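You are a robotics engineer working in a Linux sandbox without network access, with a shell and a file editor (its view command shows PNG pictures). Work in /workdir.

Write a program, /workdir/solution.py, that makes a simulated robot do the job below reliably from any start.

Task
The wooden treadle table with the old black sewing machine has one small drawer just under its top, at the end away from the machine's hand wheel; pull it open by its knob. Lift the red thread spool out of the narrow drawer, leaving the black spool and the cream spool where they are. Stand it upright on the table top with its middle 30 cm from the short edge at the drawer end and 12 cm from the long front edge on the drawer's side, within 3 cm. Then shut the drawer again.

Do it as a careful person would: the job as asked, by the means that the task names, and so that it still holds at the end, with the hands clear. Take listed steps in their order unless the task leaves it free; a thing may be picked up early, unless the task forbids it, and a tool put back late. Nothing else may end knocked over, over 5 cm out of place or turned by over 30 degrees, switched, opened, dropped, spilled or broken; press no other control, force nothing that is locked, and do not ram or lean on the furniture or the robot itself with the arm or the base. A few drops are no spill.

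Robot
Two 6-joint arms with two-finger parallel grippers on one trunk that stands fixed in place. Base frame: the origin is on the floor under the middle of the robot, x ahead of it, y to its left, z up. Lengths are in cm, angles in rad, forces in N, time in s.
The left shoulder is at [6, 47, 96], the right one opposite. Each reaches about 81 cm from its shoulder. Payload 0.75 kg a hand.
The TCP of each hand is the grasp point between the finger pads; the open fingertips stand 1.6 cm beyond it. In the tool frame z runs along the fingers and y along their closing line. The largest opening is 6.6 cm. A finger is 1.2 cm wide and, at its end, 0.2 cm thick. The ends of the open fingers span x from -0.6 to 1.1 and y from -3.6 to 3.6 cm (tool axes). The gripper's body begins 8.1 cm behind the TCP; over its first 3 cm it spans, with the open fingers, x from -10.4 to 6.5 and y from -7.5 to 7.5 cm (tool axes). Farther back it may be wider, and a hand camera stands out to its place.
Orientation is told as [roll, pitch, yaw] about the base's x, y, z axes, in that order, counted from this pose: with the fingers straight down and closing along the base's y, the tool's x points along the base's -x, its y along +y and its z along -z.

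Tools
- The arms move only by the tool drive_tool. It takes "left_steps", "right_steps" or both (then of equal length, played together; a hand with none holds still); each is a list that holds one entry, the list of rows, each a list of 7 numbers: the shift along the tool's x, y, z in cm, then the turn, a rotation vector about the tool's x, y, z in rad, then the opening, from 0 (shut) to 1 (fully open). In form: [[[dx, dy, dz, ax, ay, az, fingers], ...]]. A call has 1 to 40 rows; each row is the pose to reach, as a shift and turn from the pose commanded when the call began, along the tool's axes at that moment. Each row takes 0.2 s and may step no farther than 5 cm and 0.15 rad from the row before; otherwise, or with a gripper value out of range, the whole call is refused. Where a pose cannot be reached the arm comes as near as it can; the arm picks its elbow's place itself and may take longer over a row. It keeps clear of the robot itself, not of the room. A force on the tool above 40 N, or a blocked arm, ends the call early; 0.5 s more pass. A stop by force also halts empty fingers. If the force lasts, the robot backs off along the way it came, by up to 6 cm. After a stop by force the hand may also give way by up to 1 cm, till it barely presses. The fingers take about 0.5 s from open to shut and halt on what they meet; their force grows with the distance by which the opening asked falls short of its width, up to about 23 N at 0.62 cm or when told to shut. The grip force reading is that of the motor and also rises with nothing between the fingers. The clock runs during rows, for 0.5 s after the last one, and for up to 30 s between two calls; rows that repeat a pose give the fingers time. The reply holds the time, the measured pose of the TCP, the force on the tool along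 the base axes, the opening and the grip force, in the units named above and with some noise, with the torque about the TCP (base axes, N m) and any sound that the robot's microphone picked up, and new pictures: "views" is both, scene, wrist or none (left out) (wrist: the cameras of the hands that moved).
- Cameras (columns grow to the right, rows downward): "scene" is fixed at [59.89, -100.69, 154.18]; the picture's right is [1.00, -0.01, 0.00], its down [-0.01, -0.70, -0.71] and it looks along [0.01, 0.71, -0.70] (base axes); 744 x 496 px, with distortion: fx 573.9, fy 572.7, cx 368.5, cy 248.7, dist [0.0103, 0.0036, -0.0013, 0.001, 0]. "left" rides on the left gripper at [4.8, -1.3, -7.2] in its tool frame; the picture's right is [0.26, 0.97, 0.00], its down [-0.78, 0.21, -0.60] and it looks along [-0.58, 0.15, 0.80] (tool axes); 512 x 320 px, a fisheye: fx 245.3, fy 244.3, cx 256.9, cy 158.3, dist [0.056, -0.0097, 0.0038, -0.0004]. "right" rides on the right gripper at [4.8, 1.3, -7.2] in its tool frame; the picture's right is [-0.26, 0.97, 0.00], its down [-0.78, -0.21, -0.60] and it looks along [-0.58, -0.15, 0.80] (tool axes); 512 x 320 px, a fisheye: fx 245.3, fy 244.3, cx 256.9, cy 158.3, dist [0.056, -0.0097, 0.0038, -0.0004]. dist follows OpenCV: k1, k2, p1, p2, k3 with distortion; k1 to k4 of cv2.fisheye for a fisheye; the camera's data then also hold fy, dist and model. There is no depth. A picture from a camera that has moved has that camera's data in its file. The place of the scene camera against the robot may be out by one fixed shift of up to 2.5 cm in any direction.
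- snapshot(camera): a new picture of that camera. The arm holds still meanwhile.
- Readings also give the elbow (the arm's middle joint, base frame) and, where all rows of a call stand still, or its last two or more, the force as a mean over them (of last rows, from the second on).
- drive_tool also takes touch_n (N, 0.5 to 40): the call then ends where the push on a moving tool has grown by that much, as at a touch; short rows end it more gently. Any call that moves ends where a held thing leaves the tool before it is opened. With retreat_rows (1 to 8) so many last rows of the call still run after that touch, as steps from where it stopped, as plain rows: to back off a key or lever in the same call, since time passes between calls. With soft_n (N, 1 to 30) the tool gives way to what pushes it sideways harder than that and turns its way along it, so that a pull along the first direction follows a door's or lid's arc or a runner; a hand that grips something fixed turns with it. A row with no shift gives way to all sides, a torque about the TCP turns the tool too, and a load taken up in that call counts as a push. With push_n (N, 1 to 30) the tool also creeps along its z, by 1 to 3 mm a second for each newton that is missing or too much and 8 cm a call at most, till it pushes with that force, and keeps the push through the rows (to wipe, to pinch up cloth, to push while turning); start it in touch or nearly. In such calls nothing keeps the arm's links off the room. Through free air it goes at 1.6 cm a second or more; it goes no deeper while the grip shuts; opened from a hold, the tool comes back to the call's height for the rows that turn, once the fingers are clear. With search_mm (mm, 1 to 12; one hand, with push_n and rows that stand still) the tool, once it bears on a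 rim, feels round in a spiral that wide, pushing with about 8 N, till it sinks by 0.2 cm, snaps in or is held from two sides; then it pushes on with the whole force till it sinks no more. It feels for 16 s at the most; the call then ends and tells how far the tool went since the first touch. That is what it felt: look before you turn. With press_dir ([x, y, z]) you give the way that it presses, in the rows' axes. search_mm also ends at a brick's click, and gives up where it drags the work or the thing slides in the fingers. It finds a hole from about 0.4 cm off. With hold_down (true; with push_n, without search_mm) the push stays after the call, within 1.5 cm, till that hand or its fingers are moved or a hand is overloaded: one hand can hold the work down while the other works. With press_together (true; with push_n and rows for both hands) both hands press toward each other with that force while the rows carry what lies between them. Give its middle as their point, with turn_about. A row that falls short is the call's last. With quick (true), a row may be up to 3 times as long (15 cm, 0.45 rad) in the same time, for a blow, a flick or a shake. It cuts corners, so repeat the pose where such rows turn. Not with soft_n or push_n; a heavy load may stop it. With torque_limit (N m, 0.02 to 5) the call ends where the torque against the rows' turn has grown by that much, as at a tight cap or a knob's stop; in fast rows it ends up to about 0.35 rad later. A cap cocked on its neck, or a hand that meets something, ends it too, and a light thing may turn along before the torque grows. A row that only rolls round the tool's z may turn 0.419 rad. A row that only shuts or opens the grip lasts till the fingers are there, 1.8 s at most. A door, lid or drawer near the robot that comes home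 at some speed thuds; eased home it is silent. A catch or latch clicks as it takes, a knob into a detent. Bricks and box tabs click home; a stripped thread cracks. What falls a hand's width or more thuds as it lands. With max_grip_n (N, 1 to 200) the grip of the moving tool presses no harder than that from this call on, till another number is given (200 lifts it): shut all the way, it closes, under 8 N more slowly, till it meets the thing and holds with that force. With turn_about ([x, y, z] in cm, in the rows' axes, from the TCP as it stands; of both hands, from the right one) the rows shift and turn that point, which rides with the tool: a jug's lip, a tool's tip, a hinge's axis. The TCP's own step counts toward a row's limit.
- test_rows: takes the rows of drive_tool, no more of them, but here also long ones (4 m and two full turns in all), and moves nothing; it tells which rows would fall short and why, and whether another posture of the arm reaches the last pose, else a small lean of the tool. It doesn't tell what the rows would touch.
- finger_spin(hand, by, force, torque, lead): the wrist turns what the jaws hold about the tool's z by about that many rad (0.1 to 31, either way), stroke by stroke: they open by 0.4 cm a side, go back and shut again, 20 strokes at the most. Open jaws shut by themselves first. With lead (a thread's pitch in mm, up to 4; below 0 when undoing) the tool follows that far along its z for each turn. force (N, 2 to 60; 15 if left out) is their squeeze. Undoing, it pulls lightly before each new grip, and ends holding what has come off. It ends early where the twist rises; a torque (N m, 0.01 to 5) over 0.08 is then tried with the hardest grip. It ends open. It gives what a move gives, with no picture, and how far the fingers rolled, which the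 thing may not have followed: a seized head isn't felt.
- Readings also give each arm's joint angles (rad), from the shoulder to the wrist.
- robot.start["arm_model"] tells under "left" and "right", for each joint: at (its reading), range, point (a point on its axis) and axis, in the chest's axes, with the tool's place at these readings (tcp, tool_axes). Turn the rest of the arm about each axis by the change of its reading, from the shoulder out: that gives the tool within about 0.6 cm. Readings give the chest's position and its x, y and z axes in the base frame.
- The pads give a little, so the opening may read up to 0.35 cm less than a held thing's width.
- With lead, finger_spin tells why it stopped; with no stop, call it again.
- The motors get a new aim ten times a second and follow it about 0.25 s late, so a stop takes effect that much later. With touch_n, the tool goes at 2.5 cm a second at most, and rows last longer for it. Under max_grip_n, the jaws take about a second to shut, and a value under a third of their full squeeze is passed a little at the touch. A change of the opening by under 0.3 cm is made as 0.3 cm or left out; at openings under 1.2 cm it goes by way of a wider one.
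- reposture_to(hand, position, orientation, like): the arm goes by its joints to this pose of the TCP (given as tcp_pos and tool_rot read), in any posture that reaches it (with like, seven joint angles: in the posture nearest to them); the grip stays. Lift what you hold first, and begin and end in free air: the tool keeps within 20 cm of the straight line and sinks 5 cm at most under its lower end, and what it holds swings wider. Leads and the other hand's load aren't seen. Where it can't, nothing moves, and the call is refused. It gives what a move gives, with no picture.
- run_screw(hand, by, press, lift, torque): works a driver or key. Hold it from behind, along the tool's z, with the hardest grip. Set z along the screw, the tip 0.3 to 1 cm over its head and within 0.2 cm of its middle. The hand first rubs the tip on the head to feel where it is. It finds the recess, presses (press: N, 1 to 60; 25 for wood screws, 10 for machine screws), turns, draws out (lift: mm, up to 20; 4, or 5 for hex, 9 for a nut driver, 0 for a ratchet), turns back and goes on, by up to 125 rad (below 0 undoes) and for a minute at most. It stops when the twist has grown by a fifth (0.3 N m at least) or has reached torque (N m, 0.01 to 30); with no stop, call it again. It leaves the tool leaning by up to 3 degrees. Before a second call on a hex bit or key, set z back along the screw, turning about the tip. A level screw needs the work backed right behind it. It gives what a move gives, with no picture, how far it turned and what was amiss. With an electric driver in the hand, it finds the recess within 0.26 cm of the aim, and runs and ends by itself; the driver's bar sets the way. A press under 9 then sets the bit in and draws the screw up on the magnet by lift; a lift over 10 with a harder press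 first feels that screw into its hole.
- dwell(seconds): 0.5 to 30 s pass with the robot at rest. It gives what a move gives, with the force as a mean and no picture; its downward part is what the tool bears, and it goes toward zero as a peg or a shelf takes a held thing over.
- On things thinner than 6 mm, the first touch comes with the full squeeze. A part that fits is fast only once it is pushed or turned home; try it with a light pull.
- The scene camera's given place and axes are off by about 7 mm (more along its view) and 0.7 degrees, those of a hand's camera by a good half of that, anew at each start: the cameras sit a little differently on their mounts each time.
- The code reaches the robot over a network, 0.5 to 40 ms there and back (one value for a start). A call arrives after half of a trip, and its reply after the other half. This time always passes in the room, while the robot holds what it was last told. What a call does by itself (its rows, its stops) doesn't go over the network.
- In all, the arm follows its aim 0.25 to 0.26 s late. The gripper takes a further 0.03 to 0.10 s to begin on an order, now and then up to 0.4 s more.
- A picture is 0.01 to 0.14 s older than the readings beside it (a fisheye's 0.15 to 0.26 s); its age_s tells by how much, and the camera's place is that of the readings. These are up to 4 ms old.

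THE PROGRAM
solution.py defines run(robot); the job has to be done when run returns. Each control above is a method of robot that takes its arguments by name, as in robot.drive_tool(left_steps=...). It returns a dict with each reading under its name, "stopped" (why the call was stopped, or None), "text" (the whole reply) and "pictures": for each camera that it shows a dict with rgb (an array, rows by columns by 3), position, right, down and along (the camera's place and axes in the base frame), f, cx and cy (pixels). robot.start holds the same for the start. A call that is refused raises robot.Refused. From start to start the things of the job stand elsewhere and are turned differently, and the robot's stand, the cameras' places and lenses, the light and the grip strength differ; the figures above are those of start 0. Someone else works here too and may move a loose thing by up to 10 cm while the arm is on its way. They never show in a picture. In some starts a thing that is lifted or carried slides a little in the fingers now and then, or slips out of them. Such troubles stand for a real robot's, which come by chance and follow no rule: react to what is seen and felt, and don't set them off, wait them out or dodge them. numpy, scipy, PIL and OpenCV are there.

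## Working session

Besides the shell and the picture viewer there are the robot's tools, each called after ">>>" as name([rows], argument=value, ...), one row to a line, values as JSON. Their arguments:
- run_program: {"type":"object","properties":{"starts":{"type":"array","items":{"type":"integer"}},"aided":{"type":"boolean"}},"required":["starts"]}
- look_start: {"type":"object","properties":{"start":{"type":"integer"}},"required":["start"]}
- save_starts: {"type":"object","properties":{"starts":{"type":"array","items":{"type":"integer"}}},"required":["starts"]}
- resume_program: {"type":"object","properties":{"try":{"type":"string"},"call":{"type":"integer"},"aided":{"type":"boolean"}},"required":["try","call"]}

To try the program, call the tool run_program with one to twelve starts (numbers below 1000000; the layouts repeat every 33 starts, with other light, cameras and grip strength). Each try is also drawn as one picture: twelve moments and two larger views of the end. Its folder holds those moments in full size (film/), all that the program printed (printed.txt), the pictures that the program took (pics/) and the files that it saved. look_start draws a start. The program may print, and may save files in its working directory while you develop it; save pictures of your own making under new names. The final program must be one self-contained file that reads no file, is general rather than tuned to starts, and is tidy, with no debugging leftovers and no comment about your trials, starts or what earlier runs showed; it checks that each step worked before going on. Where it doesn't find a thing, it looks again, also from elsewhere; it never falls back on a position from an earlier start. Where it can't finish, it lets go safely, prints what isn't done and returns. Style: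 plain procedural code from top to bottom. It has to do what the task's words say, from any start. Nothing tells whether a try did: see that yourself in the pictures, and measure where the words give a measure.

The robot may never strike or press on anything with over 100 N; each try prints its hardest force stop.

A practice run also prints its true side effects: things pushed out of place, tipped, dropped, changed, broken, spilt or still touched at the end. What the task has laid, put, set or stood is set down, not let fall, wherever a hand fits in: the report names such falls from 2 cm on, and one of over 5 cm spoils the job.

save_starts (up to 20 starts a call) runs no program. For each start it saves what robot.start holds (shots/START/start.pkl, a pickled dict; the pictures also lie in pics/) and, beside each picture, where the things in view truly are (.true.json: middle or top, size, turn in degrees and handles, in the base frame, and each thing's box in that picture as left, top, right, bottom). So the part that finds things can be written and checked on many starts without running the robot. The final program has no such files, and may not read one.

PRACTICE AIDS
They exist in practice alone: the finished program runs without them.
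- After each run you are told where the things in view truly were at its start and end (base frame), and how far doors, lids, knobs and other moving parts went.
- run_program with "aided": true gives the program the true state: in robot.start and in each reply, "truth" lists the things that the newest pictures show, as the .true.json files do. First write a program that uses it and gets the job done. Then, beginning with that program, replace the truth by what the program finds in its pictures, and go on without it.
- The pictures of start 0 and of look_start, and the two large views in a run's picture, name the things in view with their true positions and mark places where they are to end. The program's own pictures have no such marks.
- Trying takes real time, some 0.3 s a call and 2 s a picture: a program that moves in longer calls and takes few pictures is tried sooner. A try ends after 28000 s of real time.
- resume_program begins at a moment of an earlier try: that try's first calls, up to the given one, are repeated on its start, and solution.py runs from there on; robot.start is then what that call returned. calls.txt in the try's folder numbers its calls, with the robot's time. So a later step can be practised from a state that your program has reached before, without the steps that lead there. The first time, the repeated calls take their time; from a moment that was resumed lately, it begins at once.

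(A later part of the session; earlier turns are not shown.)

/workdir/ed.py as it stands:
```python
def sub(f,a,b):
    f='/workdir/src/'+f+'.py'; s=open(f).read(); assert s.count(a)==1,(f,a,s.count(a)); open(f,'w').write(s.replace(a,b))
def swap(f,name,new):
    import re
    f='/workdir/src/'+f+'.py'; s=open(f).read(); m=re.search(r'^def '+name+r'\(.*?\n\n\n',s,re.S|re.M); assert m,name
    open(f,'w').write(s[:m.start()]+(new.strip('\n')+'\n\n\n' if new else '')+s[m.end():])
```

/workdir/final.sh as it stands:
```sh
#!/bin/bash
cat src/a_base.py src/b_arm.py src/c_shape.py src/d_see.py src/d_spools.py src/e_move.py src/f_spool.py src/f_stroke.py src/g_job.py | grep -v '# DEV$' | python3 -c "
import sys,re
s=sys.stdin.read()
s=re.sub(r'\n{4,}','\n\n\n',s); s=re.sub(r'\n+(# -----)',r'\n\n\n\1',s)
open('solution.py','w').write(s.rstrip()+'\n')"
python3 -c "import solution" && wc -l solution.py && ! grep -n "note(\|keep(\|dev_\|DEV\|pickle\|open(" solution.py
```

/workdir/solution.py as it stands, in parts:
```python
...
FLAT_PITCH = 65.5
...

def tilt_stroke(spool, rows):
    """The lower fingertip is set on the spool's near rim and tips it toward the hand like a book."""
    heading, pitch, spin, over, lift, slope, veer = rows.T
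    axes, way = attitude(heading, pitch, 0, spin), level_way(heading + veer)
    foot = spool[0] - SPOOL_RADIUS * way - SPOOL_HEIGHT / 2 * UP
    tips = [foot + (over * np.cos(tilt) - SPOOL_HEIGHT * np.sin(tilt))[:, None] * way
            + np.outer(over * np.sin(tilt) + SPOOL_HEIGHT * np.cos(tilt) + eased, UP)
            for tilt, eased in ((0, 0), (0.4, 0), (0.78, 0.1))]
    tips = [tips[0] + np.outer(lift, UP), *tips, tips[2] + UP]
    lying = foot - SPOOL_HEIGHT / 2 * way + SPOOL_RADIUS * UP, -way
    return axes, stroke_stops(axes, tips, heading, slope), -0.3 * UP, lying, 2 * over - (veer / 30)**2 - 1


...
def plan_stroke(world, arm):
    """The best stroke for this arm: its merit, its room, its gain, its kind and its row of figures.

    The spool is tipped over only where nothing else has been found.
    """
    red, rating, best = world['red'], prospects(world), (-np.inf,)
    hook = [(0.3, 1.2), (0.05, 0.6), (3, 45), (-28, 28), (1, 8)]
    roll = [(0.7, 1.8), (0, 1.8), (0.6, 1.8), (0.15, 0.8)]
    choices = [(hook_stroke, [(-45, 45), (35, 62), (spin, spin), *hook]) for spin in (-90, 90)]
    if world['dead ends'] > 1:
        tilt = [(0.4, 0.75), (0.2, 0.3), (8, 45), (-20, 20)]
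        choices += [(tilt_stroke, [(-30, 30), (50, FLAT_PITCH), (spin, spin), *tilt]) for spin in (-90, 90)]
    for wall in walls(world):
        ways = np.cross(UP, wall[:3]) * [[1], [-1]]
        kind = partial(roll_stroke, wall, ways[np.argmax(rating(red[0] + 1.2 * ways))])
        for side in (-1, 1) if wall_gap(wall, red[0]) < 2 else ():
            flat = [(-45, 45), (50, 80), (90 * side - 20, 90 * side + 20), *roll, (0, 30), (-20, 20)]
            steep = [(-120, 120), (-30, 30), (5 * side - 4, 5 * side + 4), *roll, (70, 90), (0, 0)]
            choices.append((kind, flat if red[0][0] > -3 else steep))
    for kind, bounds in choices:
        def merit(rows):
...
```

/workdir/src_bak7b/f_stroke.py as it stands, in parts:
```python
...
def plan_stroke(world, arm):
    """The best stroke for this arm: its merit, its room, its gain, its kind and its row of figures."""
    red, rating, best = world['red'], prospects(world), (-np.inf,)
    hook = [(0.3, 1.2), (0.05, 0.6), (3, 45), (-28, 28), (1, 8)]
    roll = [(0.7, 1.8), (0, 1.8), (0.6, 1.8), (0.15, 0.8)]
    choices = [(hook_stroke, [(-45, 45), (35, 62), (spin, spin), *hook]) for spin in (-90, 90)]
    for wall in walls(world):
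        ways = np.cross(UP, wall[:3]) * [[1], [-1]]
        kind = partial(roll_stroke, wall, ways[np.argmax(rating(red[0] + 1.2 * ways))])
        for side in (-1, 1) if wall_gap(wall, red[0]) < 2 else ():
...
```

```bash
cd /workdir && cp -r src src_bak9 && PYTHONPATH=. python3 - <<'E'
from ed import *
swap('f_stroke','tilt_stroke','')
sub('f_stroke','''    if world['dead ends'] > 1:
        tilt = [(0.4, 0.75), (0.2, 0.3), (8, 45), (-20, 20)]
        choices += [(tilt_stroke, [(-30, 30), (50, FLAT_PITCH), (spin, spin), *tilt]) for spin in (-90, 90)]
''','')
sub('f_stroke','''its kind and its row of figures.

    The spool is tipped over only where nothing else has been found.
    """''','''its kind and its row of figures."""''')
E
diff -r src src_bak7b | head -150; ./final.sh; cat solution.py | sed -n 1,420p
```

```text
diff -r src/d_see.py src_bak7b/d_see.py
8c8
<     """The table's likeliest pose, from the wooden top in the scene picture."""
---
>     """The table's pose from the wooden top in the scene picture, or None."""
18c18
<     best_score, best = -np.inf, None
---
>     best_score, best = 0.2 * TABLE_DEPTH * TABLE_LENGTH, None
26c26
<         score -= cv2.filter2D(floor, -1, top.astype(np.float32), borderType=cv2.BORDER_CONSTANT)
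---
>         score -= cv2.filter2D(floor, -1, (2 * top).astype(np.float32), borderType=cv2.BORDER_CONSTANT)
217,228c217,226
<     edges, light, guesses = np.vstack(rows), view['channels'][..., LIGHT].copy(), []
<     shifts = np.stack(np.meshgrid(np.arange(-36.0, 37, 2), np.arange(-36.0, 37, 2)), -1).reshape(-1, 1, 2)
<     for nearer in np.arange(-0.24, 0.25, 0.03):
<         position = mount[0] + nearer * (FINGERTIP - mount[0])
<         uv, normal = edge_normals(view, (position, mount[1]), edges)
<         contrast = sample(light, uv + shifts + 3 * normal) - sample(light, uv + shifts - 3 * normal)
<         scores = np.clip(contrast, -10, 30).sum(1)
<         aside = mount[1][:, :2] @ shifts[np.argmax(scores), 0] * np.linalg.norm(FINGERTIP - position) / view['f']
<         guesses.append((scores.max() - 400 * abs(nearer), position - aside - mount[0]))
<     doubt = np.array([0.5] * 3 + [0.004] * 3 + [1e-3])
<     start = np.r_[max(guesses, key=lambda guess: guess[0])[1], np.zeros(4)] / doubt
<     return nudge(mount, doubt * fit_edges(view, mount, edges, np.diag(doubt), start, (6, 4, 3, 3))[0])
---
>     edges = np.vstack(rows)
>     uv, normal = edge_normals(view, mount, edges)
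>     shifts = np.stack(np.meshgrid(np.arange(-32.0, 33, 2), np.arange(-32.0, 33, 2)), -1).reshape(-1, 1, 2)
>     light = view['channels'][..., LIGHT].copy()
>     contrast = sample(light, uv + shifts + 4 * normal) - sample(light, uv + shifts - 4 * normal)
>     shift = shifts[np.argmax(np.clip(contrast, -10, 25).sum(1)), 0]
>     doubt, start = np.array([0.4] * 3 + [0.004] * 3 + [1e-3]), np.zeros(7)
>     start[:3] = -mount[1][:, :2] @ shift * np.linalg.norm(FINGERTIP - mount[0]) / view['f']
>     z = fit_edges(view, mount, edges, np.diag(doubt), start / doubt, (8, 5, 3, 3))[0]
>     return nudge(mount, doubt * z)
diff -r src/e_move.py src_bak7b/e_move.py
219c219
< def park(robot, arm, outward=40):
---
> def park(robot, arm):
223c223
<     parked = joints_for(name, (np.array([32, outward if name == 'left' else -outward, 106.0]), DOWNWARD))[0]
---
>     parked = joints_for(name, (np.array([32, 40 if name == 'left' else -40, 106.0]), DOWNWARD))[0]
268,285c268,282
<     """Find the table in the scene picture; while too little of it shows, move the arms and look again."""
<     def fitted(pic):
<         eye = chain(inverse(find_table(pic)), camera_pose(pic))
<         doubt = np.array([3, 3, 1.5, 0.012, 0.012, 0.025, 0.01])
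<         x, share, _ = fit_view(world, new_view(pic), eye, np.diag(doubt**2), 30)
<         note('table', share)  # DEV
<         return share, chain(camera_pose(pic), inverse(nudge(eye, x)))
< 
<     fits = [fitted(robot.start['pictures']['scene'])]
<     for outward in (40, 22):
<         if fits[-1][0] < 0.55:
<             for arm in world['arms'].values():
<                 park(robot, arm, outward)
<             fits.append(fitted(robot.snapshot(camera='scene')['pictures']['scene']))
<     share, (origin, axes) = max(fits, key=lambda fit: fit[0])
<     if share < 0.3:
<         raise Unfinished('the table was not found')
<     world['state'][:4] = *origin[:2], TABLE_HEIGHT, turn_of(axes)[2]
---
>     pic = robot.start['pictures']['scene']
>     for attempt in range(2):
>         rough = find_table(pic)
>         if rough:
>             eye = chain(inverse(rough), camera_pose(pic))
>             doubt = np.array([3, 3, 1.5, 0.012, 0.012, 0.025, 0.01])
>             x, share, _ = fit_view(world, new_view(pic), eye, np.diag(doubt**2), 30)
>             if share > 0.55 or (attempt and share > 0.3):
>                 origin, axes = chain(camera_pose(pic), inverse(nudge(eye, x)))
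>                 world['state'][:4] = *origin[:2], TABLE_HEIGHT, turn_of(axes)[2]
>                 return
>         for arm in world['arms'].values():
>             park(robot, arm)
>         pic = robot.snapshot(camera='scene')['pictures']['scene']
>     raise Unfinished('the table was not found')
331,333c328,330
<                     best = merit[far], name, axes, stations[far]
<     note('slide plan', best[1], best[3])  # DEV
<     return best[1:]
---
>                     best = merit[far], name, axes, stations[far], (pitch, roll, round(float(ease[far]), 2))
>     note('slide plan', best[1], best[3], best[4])  # DEV
>     return best[1:4]
diff -r src/f_spool.py src_bak7b/f_spool.py
72,73c72
<         across = np.cross(red[1], np.cross(red[0] - world['red'][0], red[1]))
<         red = world['red'][0] + ramp(score, 10, 25) * across, red[1]
---
>         red = world['red'][0] + ramp(score, 10, 25) * (red[0] - world['red'][0]), red[1]
171a171
>     by_side = [(-1.2, 1.6), (3.7, 5.6)]
173c173
<         return [[headings, leans, (0, 0), (-1.2, 1.6), (3.7, 5.6)]
---
>         return [[headings, leans, (0, 0), *by_side]
176,177c176
<     return ([[headings, leans, (-25, 25), (-2.1, 2.1), (3.7, 5.6)]
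<              for headings in ways for leans in ((-50, -28), (-28, 15), (15, 40), (40, 50))]
---
>     return ([[headings, leans, (-25, 25), *by_side] for headings in ways for leans in ((-50, -28), (-28, 40), (40, 50))]
239d237
<         if np.linalg.norm(way_in(0)[0] - tool_pose(world, arm)[0]) < 0.7:
270,271c268
<         along, across = abs(rows[:, :3] @ held[1]), np.linalg.norm(np.cross(rows[:, :3], held[1]), axis=1)
<         return np.sum(signs, axis=(0, 1)) / 2 - 2 * along - 7 * across - 15 * abs(rows[:, 3])
---
>         return np.sum(signs, axis=(0, 1)) / 2 - 2 * np.linalg.norm(rows[:, :3], axis=1) - 15 * abs(rows[:, 3])
diff -r src/f_stroke.py src_bak7b/f_stroke.py
54c54
<     Each kind of stroke returns the tool's axes, its stops, the way to press, the spool after it and its worth.
---
>     Like roll_stroke it returns the tool's axes, its stops, the way to press, the spool's end and the stroke's worth.
61,63c61,62
<     worth = 0.4 * ramp(FLAT_PITCH - pitch, 2, 10) + 0.4 * ramp(over, 0, 0.9) + 0.2 * ramp(slope, 3, 20)
<     worth += 0.3 * lift - (veer / 50)**2 - 0.75
<     return axes, stroke_stops(axes, tips, heading, slope), -0.45 * UP, (spool[0] + drag, UP), worth
---
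>     worth = 0.4 * ramp(FLAT_PITCH - pitch, 2, 10) + 0.4 * ramp(over, 0, 0.9) + 0.3 * lift - (veer / 50)**2 - 0.6
>     return axes, stroke_stops(axes, tips, heading, slope), -0.45 * UP, spool[0] + drag, worth
84c83
<     return axes, stroke_stops(axes, tips, heading + veer, slope), 0.85 * toward, (end, UP), worth
---
>     return axes, stroke_stops(axes, tips, heading + veer, slope), 0.85 * toward, end, worth
124c123
<             axes, stops, press, (end, _), worth = kind(red, rows)
---
>             axes, stops, press, end, worth = kind(red, rows)
134c133
<         axes, stops, press, (end, _), worth = kind(red, row[None])
---
>         axes, stops, press, end, worth = kind(red, row[None])
172,173c171
<         world['red'] = tuple(part.ravel() for part in kind(world['red'], row[None])[3])
<         world['caution'] /= 2
---
>         world['red'], world['caution'] = (kind(world['red'], row[None])[3][0], UP), world['caution'] / 2
diff -r src/g_job.py src_bak7b/g_job.py
21c21
<     wanted_room = 0.3
---
>     wanted_room, dead_ends = 0.3, 0
23c23
<         find_red(robot, world, (-1)**world['dead ends'])
---
1664 solution.py
"""Take the red spool out of the treadle table's drawer, stand it on the top and shut the drawer.

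Lengths are in cm. The table's frame has its origin at the top's front corner at the drawer end,
u runs into the table, v along the front edge (away from the table) and w up.
A pose is a pair (position, rotation matrix).
"""
from contextlib import suppress
from functools import partial

import cv2
import numpy as np
from scipy.ndimage import grey_dilation, map_coordinates
from scipy.spatial.transform import Rotation

HANDS = ('left', 'right')
UP = np.array([0.0, 0.0, 1.0])
DOWNWARD = np.diag([-1.0, 1.0, -1.0])

# The table, its drawer (when shut) and a spool.
TABLE_HEIGHT, TABLE_DEPTH, TABLE_LENGTH, TOP_THICKNESS = 76.0, 44.0, 76.0, 2.0
VENEER_INSET = 0.69
DRAWER_V, DRAWER_TRAVEL = -11.38, 22.5
KNOB, KNOB_RADIUS = np.array([-0.2, DRAWER_V, -7.45]), 1.1
PANEL = np.array([[1.86, DRAWER_V - 5.72, -10.35], [2.8, DRAWER_V + 5.72, -2.3]])
WALL_OUTER, WALL_INNER, WALL_TOP, WALL_BOTTOM, DRAWER_FLOOR = 5.07, 4.57, -4.03, -9.82, -9.3
DRAWER_FRONT, DRAWER_BACK = 3.44, 31.0
SPOOL_RADIUS, THREAD_RADIUS, SPOOL_HEIGHT = 1.6, 1.4, 5.0
STANDING_LEVEL = DRAWER_FLOOR + SPOOL_HEIGHT / 2
GOAL = np.array([12.0, -30.0])


# ---------------------------------------------------------------- poses and cameras

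def unit(v):
    v = np.asarray(v, float)
    return v / (np.linalg.norm(v, axis=-1, keepdims=True) + 1e-12)


def turn(vector):
    return Rotation.from_rotvec(vector).as_matrix()


def turn_of(matrix):
    return Rotation.from_matrix(matrix).as_rotvec()


def chain(a, b):
    return a[0] + a[1] @ b[0], a[1] @ b[1]


def inverse(a):
    return -a[1].T @ a[0], a[1].T


def nudge(pose, x):
    return pose[0] + x[:3], turn(x[3:6]) @ pose[1]


def carry(pose, points):
    return pose[0] + np.asarray(points, float) @ pose[1].T


def attitude(heading, pitch=0.0, roll=0.0, spin=0.0):
    """Fingers leaning by pitch toward the heading and by roll to the left of it, spun about themselves (degrees)."""
    heading, pitch, roll, spin = [np.radians(angle)[..., None] for angle in (heading, pitch, roll, spin)]
    return turn(heading * UP) @ turn(roll * [1, 0, 0]) @ turn(pitch * [0, -1, 0]) @ DOWNWARD @ turn(spin * UP)


def camera_pose(pic):
    axes = np.array([pic['right'], pic['down'], pic['along']], float).T
    return np.array(pic['position'], float), Rotation.from_matrix(axes).as_matrix()


def pixels(pic, eye, points):
    """Where points show in a picture taken from the pose eye."""
    c = (np.asarray(points, float) - eye[0]) @ eye[1]
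    k = pic['dist']
    if pic['model'] == 'fisheye':
        r = np.hypot(c[..., 0], c[..., 1]) + 1e-9
        t = np.minimum(np.arctan2(r, c[..., 2]), 1.6)
        s = t * (1 + t**2 * (k[0] + t**2 * (k[1] + t**2 * (k[2] + t**2 * k[3])))) / r
        x, y = c[..., 0] * s, c[..., 1] * s
    else:
        depth = np.maximum(c[..., 2], 1e-3)
        a, b = c[..., 0] / depth, c[..., 1] / depth
        q = np.minimum(a * a + b * b, 2.0)
        s = 1 + q * (k[0] + q * (k[1] + q * k[4]))
        x = a * s + 2 * k[2] * a * b + k[3] * (q + 2 * a * a)
        y = b * s + 2 * k[3] * a * b + k[2] * (q + 2 * b * b)
    return np.stack([pic['cx'] + pic['f'] * x, pic['cy'] + pic['fy'] * y], -1)


def in_picture(pic, uv, border=3):
    height, width = pic['rgb'].shape[:2]
    return ((uv > border) & (uv < [width - 1 - border, height - 1 - border])).all(-1)


def sample(image, uv):
    grid = uv.reshape(uv.shape[0], -1, 2).astype(np.float32)
    values = cv2.remap(image, grid[..., 0], grid[..., 1], cv2.INTER_LINEAR, borderMode=cv2.BORDER_REPLICATE)
    return values.reshape(uv.shape[:-1] + image.shape[2:])


def ramp(value, low, high):
    return np.clip((value - low) / (high - low), 0, 1)


# ---------------------------------------------------------------- the arms

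SHOULDER = {'left': np.array([6.0, 47.0, 96.0]), 'right': np.array([6.0, -47.0, 96.0])}
UPPER_ARM, ELBOW_BEND, FOREARM, HAND_LENGTH = 30.585, 0.196, 30.0, 20.0
JOINT_SIGNS = {'left': np.array([-1, 1, 1, -1, 1, -1]), 'right': np.ones(6)}
LINK_TO_TOOL = np.array([[0.0, 0, 1], [0, 1, 0], [-1, 0, 0]])
FULL_OPENING = 6.6
# How far each joint trails its command when it falls (first row) and rises, in rad.
USUAL_LAG = np.array([[-0.003, -0.038, -0.009, -0.003, -0.004, -0.003],
                      [0.003, 0.004, 0.007, 0.003, 0.004, 0.003]])


class Unfinished(Exception):
    """A step of the job that could not be done."""


def forward(name, joints):
    """The tool's pose in the base frame for joint angles (or rows of them)."""
    joints = np.asarray(joints)
    upper = joints[..., 1] + ELBOW_BEND - np.pi / 2
    lower = upper + joints[..., 2] - ELBOW_BEND
    upper_arm = Rotation.from_euler('ZY', np.stack([joints[..., 0], upper], -1)).as_matrix()
    forearm = Rotation.from_euler('ZY', np.stack([joints[..., 0], lower], -1)).as_matrix()
    axes = forearm @ Rotation.from_euler('XYX', joints[..., 3:]).as_matrix() @ LINK_TO_TOOL
    return SHOULDER[name] + UPPER_ARM * upper_arm[..., 0] + FOREARM * forearm[..., 0] + HAND_LENGTH * axes[..., 2], axes


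def joints_for(name, pose):
    """Joint angles for a tool pose (or rows of them) in the base frame, and the reach to spare."""
    wrist = pose[0] - HAND_LENGTH * pose[1][..., 2] - SHOULDER[name]
    span = np.linalg.norm(wrist, axis=-1)
    reach = np.clip(span, 5, UPPER_ARM + FOREARM - 0.3)
    bearing, dip = np.arctan2(wrist[..., 1], wrist[..., 0]), -np.arcsin(wrist[..., 2] / span)
    upper = dip - np.arccos((UPPER_ARM**2 + reach**2 - FOREARM**2) / (2 * UPPER_ARM * reach))
    lower = dip + np.arccos((FOREARM**2 + reach**2 - UPPER_ARM**2) / (2 * FOREARM * reach))
    forearm = Rotation.from_euler('ZY', np.stack([bearing, lower], -1)).as_matrix()
    hand = Rotation.from_matrix(np.swapaxes(forearm, -1, -2) @ pose[1] @ LINK_TO_TOOL.T).as_euler('XYX')
    arm = np.stack([bearing, upper - ELBOW_BEND + np.pi / 2, lower - upper + ELBOW_BEND], -1)
    return np.concatenate([arm, hand], -1), UPPER_ARM + FOREARM - span


def take_readings(arm, reply):
    name = arm['name']
    axes = Rotation.from_euler('xyz', reply[name + '_tool_rot']).as_matrix() @ DOWNWARD
    arm['read'] = np.array(reply[name + '_tcp_pos'], float), axes
    arm['joints'] = np.delete(reply[name + '_joint angles'], 2) * JOINT_SIGNS[name]
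    arm['width'] = reply[name + '_gripper_width']


def anchor(robot, arm, reply):
    """Rows count from the commanded pose, so make that a known one: the pose read in this reply."""
    name = arm['name']
    take_readings(arm, reply)
    arm['command'], arm['lead'] = arm['read'], np.zeros(6)
    with suppress(robot.Refused):
        take_readings(arm, robot.reposture_to(hand=name, position=reply[name + '_tcp_pos'],
                                              orientation=reply[name + '_tool_rot'],
                                              like=reply[name + '_joint angles']))


def difference(a, b):
    return np.r_[a[0] - b[0], turn_of(a[1] @ b[1].T)]


def between(a, b, step=3.0, swing=0.09):
    """Poses along the straight way from a to b, without a."""
    way = difference(b, a)
    count = int(max(1, np.ceil(np.linalg.norm(way[:3]) / step), np.ceil(np.linalg.norm(way[3:]) / swing)))
    return [nudge(a, way * (i + 1) / count) for i in range(count)]


def send(robot, arm, commands):
    """One call through these commanded poses. Returns why it ended short of them, or None."""
    rows = []
    for command in commands:
        shift, axes = chain(inverse(arm['command']), command)
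        rows.append([*shift.tolist(), *turn_of(axes).tolist(), arm['opening'] / FULL_OPENING])
    reply = robot.drive_tool(**{arm['name'] + '_steps': [rows]})
    take_readings(arm, reply)
    arm['command'] = commands[-1]
    short = [text for key, text in reply.items() if 'out of reach' in key]
    if reply['stopped']:
        arm['command'], arm['lead'] = arm['read'], np.zeros(6)
    elif short:
        anchor(robot, arm, reply)
    return reply['stopped'] or (short[0] if short else None)


def follow(robot, arm, path, learn=3.0):
    """Lead the joints' readings through these rows of angles, commanding each joint ahead by its lag.

    Returns why the move was stopped, or None. A miss of less than learn, or a joint that goes too far,
    is put down to the lags and updates them; a large miss is mostly sag, which holds for both ways.
    """
    joints, run_up, commands = arm['joints'], np.zeros(6), []
    for after in path:
        change, joints = after - joints, after
        run_up = np.where(change * run_up > 0, run_up + change, change)
        arm['lead'] = np.where(abs(run_up) > 0.001, np.where(run_up > 0, arm['lag'][1], arm['lag'][0]), arm['lead'])
        last = commands[-1] if commands else arm['command']
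        commands += between(last, forward(arm['name'], joints + arm['lead']), 4.8, 0.14)
    commands.append(commands[-1])
    for first in range(0, len(commands), 40):
        stopped = send(robot, arm, commands[first:first + 40])
        if stopped:
            return stopped
    short = joints - arm['joints']
    lagging = (np.linalg.norm(forward(arm['name'], joints)[0] - arm['read'][0]) < learn) | (short * run_up < 0)
    if learn and abs(short).max() < 0.05:
        for j in np.flatnonzero(lagging & (abs(run_up) > 0.001)):
            shares = np.where([run_up[j] < 0, run_up[j] > 0], 0.8, 0.6 * ramp(abs(short[j]), 0.007, 0.012))
            arm['lag'][:, j] += shares * short[j]
        arm['lag'] = np.clip(arm['lag'], USUAL_LAG - 0.03, USUAL_LAG + 0.03)
    return None


# ---------------------------------------------------------------- shapes and room to move

# A finger's cross-sections: tool z, least and greatest x, and its inner and outer face from the pad.
FINGER_SECTIONS = np.array([[-8.1, -2.2, 2.2, 0.8, 2.8], [-6.2, -2.2, 2.2, 0.75, 2.8], [-5.5, -2.75, 2.65, 0.65, 2.85],
                            [-4.5, -2.6, 2.6, 0.55, 2.8], [-3.5, -2.2, 1.9, 0.45, 2.6], [1.6, -0.2, 0.8, 0.0, 0.28]])
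FINGERTIP = np.array([0.3, 0.0, 1.6])
PLATFORM = np.array([[-25.0, -60.5, 78.0], [18.0, 60.5, 83.6]])
TOP = np.array([[0.05, -TABLE_LENGTH, -TOP_THICKNESS], [TABLE_DEPTH, 0.0, 0.0]])
MACHINE = np.array([[23.0, -68.0, 0.0], [41.0, -19.0, 28.0]])


def finger_points():
    points = []
    for z in np.r_[np.arange(1.6, -6, -0.45), -6.6, -7.3, -8.1]:
        low, high, inner, outer = [np.interp(z, FINGER_SECTIONS[:, 0], FINGER_SECTIONS[:, i]) for i in range(1, 5)]
        points += [(x, y, z) for x in np.linspace(low, high, 3 if z > -1.5 else 4) for y in (inner, outer)]
    return np.array(points)


def box_edge_points(low, high, step=1.5):
    ticks = [np.linspace(a, b, int(np.ceil((b - a) / step)) + 1) for a, b in zip(low, high)]
    grid = np.stack(np.meshgrid(*ticks, indexing='ij'), -1).reshape(-1, 3)
    return grid[(np.isclose(grid, low) | np.isclose(grid, high)).sum(1) >= 2]


def body_points(side):
    return np.vstack([box_edge_points((-2.3, -7.55, -11.0), (2.3, 7.55, -8.1)),
                      box_edge_points((-10.6, -2.3, -13.5), (-4.5, 2.3, -9.2), 2.3),
                      box_edge_points((4.1, 1.5 * side - 1.1, -9.1), (6.5, 1.5 * side + 1.1, -6.6)),
                      box_edge_points((-2.6, -2.6, -22.0), (2.6, 2.6, -10.0), 2.6)])


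FINGER = finger_points()
BODY = {'left': body_points(-1), 'right': body_points(1)}


def hand_points(name, opening):
    """Points on the hand's surface at this opening, or at each of several."""
    finger = FINGER + np.multiply.outer(opening, [[0, 0.5, 0]])
    body = np.broadcast_to(BODY[name], finger.shape[:-2] + BODY[name].shape)
    return np.concatenate([finger, finger * [1, -1, 1], body], -2)


def gap_from(*beyond):
    """Signed distance from how far a point is beyond each of a body's square faces."""
    return np.sqrt(sum(np.maximum(b, 0)**2 for b in beyond)) + np.minimum(np.maximum.reduce(beyond), 0)


def box_gap(points, box):
    return gap_from(*[abs(points[..., i] - float(low + high) / 2) - float(high - low) / 2
                      for i, (low, high) in enumerate(box.T)])


def drawer_boxes(pulled, spread=0.0):
    """Panel, front wall, side walls and bottom; spread thickens the side walls outward."""
    v, outer = DRAWER_V, WALL_OUTER + spread
    boxes = np.array([PANEL,
                      [[PANEL[1, 0], v - WALL_OUTER, WALL_BOTTOM], [DRAWER_FRONT, v + WALL_OUTER, WALL_TOP]],
                      [[PANEL[1, 0], v + WALL_INNER, WALL_BOTTOM], [DRAWER_BACK, v + outer, WALL_TOP]],
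                      [[PANEL[1, 0], v - outer, WALL_BOTTOM], [DRAWER_BACK, v - WALL_INNER, WALL_TOP]],
                      [[PANEL[1, 0], v - outer, WALL_BOTTOM - spread], [DRAWER_BACK, v + outer, DRAWER_FLOOR]]])
    return boxes - [pulled, 0, 0]


def level_way(heading):
    return attitude(heading) @ [-1.0, 0, 0]


def heading_of(way):
    return np.degrees(np.arctan2(way[..., 1], way[..., 0]))


def upright(axis):
    return abs(axis[2]) > 0.7


def half_height(axis):
    return SPOOL_HEIGHT / 2 if upright(axis) else SPOOL_RADIUS


def spool_gap(points, spool):
    """A spool is its middle and the direction of its axis."""
    offset = [points[..., i] - float(spool[0][i]) for i in range(3)]
    along = sum(offset[i] * float(spool[1][i]) for i in range(3))
    side = np.sqrt(np.maximum(sum(part**2 for part in offset) - along**2, 0))
    return gap_from(side - SPOOL_RADIUS, abs(along) - SPOOL_HEIGHT / 2)


def spool_points(spool, radius=SPOOL_RADIUS, levels=(-2.5, -1.2, 0, 1.2, 2.5)):
    middle, axis = spool
    across = unit(np.cross(axis, (0.6, 0.7, 0.4)))
    ring = turn(np.linspace(0, 2 * np.pi, 12, endpoint=False)[:, None] * axis) @ across
    return np.vstack([middle + level * axis + radius * ring for level in levels])


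def room_gap(world, points, lid=False):
    """Distance of each set of points from the furniture; with lid the drawer counts as full."""
    points, boxes = points.astype(np.float32), drawer_boxes(world['pulled'], 2.0)
    if lid:
        boxes[-1, :, 1], boxes[-1, 1, 2] = (DRAWER_V - WALL_OUTER, DRAWER_V + WALL_OUTER), WALL_TOP
    rounded = ((TOP + [[0.5], [-0.5]], 0.5), (np.array([KNOB, KNOB]) - [world['pulled'], 0, 0], KNOB_RADIUS))
    gaps = [box_gap(points, box).min(-1) - radius for box, radius in rounded]
    return np.min(gaps + [box_gap(points, box).min(-1) for box in (MACHINE, *boxes)], axis=0)


def spools_gap(points, spools):
    points = points.astype(np.float32)
    return np.min([np.full(points.shape[:-2], 99.0)] + [spool_gap(points, spool).min(-1) for spool in spools], axis=0)


def spread_out(poses, points):
    """Points of the tool at each of these stacked poses."""
    return poses[0][:, None] + points @ np.swapaxes(poses[1], 1, 2)


def platform_gap(name, joints):
    """How far the hand and the forearm are from the robot's own platform."""
    poses = forward(name, joints)
    wrist = poses[0] - HAND_LENGTH * poses[1][..., 2]
    forearm = forward(name, joints * [1, 1, 1, 0, 0, 0])[1][..., 2]
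    gaps = [box_gap(wrist - back * forearm, PLATFORM) - radius for back, radius in ((0, 3.0), (4, 3.2), (8, 4.2))]
    return np.min([box_gap(spread_out(poses, BODY[name]), PLATFORM).min(-1), *gaps], axis=0)


def joint_slack(joints):
    """How far joint angles are from their ends and from a stretched elbow or wrist, roughly in cm."""
    _, shoulder, elbow, twist, bend, spin = joints.T
    return np.min([15 * (1.2 - shoulder), 6 * (elbow - 0.4), 10 * (bend - 0.17), 10 * (2.17 - bend),
                   6 * (3.0 - abs(twist)), 6 * (3.0 - abs(spin))], axis=0)


# ---------------------------------------------------------------- seeing

WARM, LIGHT = 0, 1
FIXED, ON_DRAWER = 0, 1


def find_table(pic):
    """The table's likeliest pose, from the wooden top in the scene picture."""
    rgb = cv2.GaussianBlur(pic['rgb'].astype(np.float32), (0, 0), 1.0)
    tint = (rgb[..., 0] - rgb[..., 2]) / (rgb.sum(2) + 10)
    bright = ramp(rgb.max(2), 70, 110)
    wood = ramp(tint - np.percentile(tint[bright > 0.9], 30), 0.07, 0.13)
    classes = np.dstack([wood * bright, (1 - wood) * ramp(rgb.max(2), 100, 140)]).astype(np.float32)
    grid = np.stack(np.meshgrid(np.arange(-30.0, 170), np.arange(-150.0, 150), [TABLE_HEIGHT], indexing='ij'), -1)
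    uv = pixels(pic, camera_pose(pic), grid[:, :, 0])
    wood, floor = np.moveaxis(sample(classes, uv) * in_picture(pic, uv)[..., None], -1, 0)
    around = np.stack(np.meshgrid(np.arange(-52.0, 53), np.arange(-52.0, 53), indexing='ij'), -1)
    best_score, best = -np.inf, None
    for heading in np.radians(np.arange(-100, 101, 2.0)):
        axes = turn(heading * UP)
        u, v = np.moveaxis(around @ axes[:2, :2], -1, 0)
        beyond = np.maximum(abs(u) - TABLE_DEPTH / 2, abs(v) - TABLE_LENGTH / 2)
        top = 1 - ramp(beyond, -1, 0)
        bare = (1 - top) * (beyond < 5) + ((u > 2) & (u < 16) & (abs(v) < 17))
        score = cv2.filter2D(wood, -1, (top - 2 * bare).astype(np.float32), borderType=cv2.BORDER_CONSTANT)
        score -= cv2.filter2D(floor, -1, top.astype(np.float32), borderType=cv2.BORDER_CONSTANT)
        i, j = np.unravel_index(np.argmax(score), score.shape)
        if score[i, j] > best_score:
            best_score = score[i, j]
            best = grid[i, j, 0] + axes @ [-TABLE_DEPTH / 2, TABLE_LENGTH / 2, 0], axes
    return best


def new_view(pic):
    """A picture with the colour channels in which things are sought."""
    rgb = cv2.GaussianBlur(pic['rgb'].astype(np.float32), (0, 0), 0.6)
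    red, green, blue = np.moveaxis(rgb, -1, 0)
    return dict(pic, channels=np.dstack([1.1 * (green - blue), 8 * np.sqrt(green + 4)]), tones=8 * np.sqrt(rgb + 4),
                red=(red - 2 * green + blue) / (red + green + 16), covered=np.zeros(red.shape, np.float32))


def cover_fingers(view, mount, width):
    for side in (-1, 1):
        uv = pixels(view, mount, (FINGER + [0, width / 2, 0]) * [1, side, 1])
        cv2.fillConvexPoly(view['covered'], cv2.convexHull(uv.astype(np.int32)), 1.0)
    view['covered'] = cv2.dilate(view['covered'], np.ones((11, 11), np.uint8))


def edge(points, tangents, higher, channel, rides=FIXED):
    """Rows of edge points: place, tangent, the side on which the channel is higher, channel, carrier."""
    ones = np.ones((len(points), 1))
    return np.hstack([points, ones * unit(tangents), ones * higher, ones * channel, ones * rides])


def straight(start, end, count, *rest):
    return edge(np.linspace(start, end, count), np.subtract(end, start), *rest)


def box_outline(box, eye, counts, inside, channel):
    rows = []
    for a in np.flatnonzero(counts):
        b, c = [i for i in range(3) if i != a]
        for i, j in ((0, 0), (0, 1), (1, 0), (1, 1)):
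            if ((eye[b] - box[i, b]) * (2 * i - 1) > 0) != ((eye[c] - box[j, c]) * (2 * j - 1) > 0):
                ends, inward = box.copy(), np.zeros(3)
                ends[:, a] += [0.5, -0.5]
```

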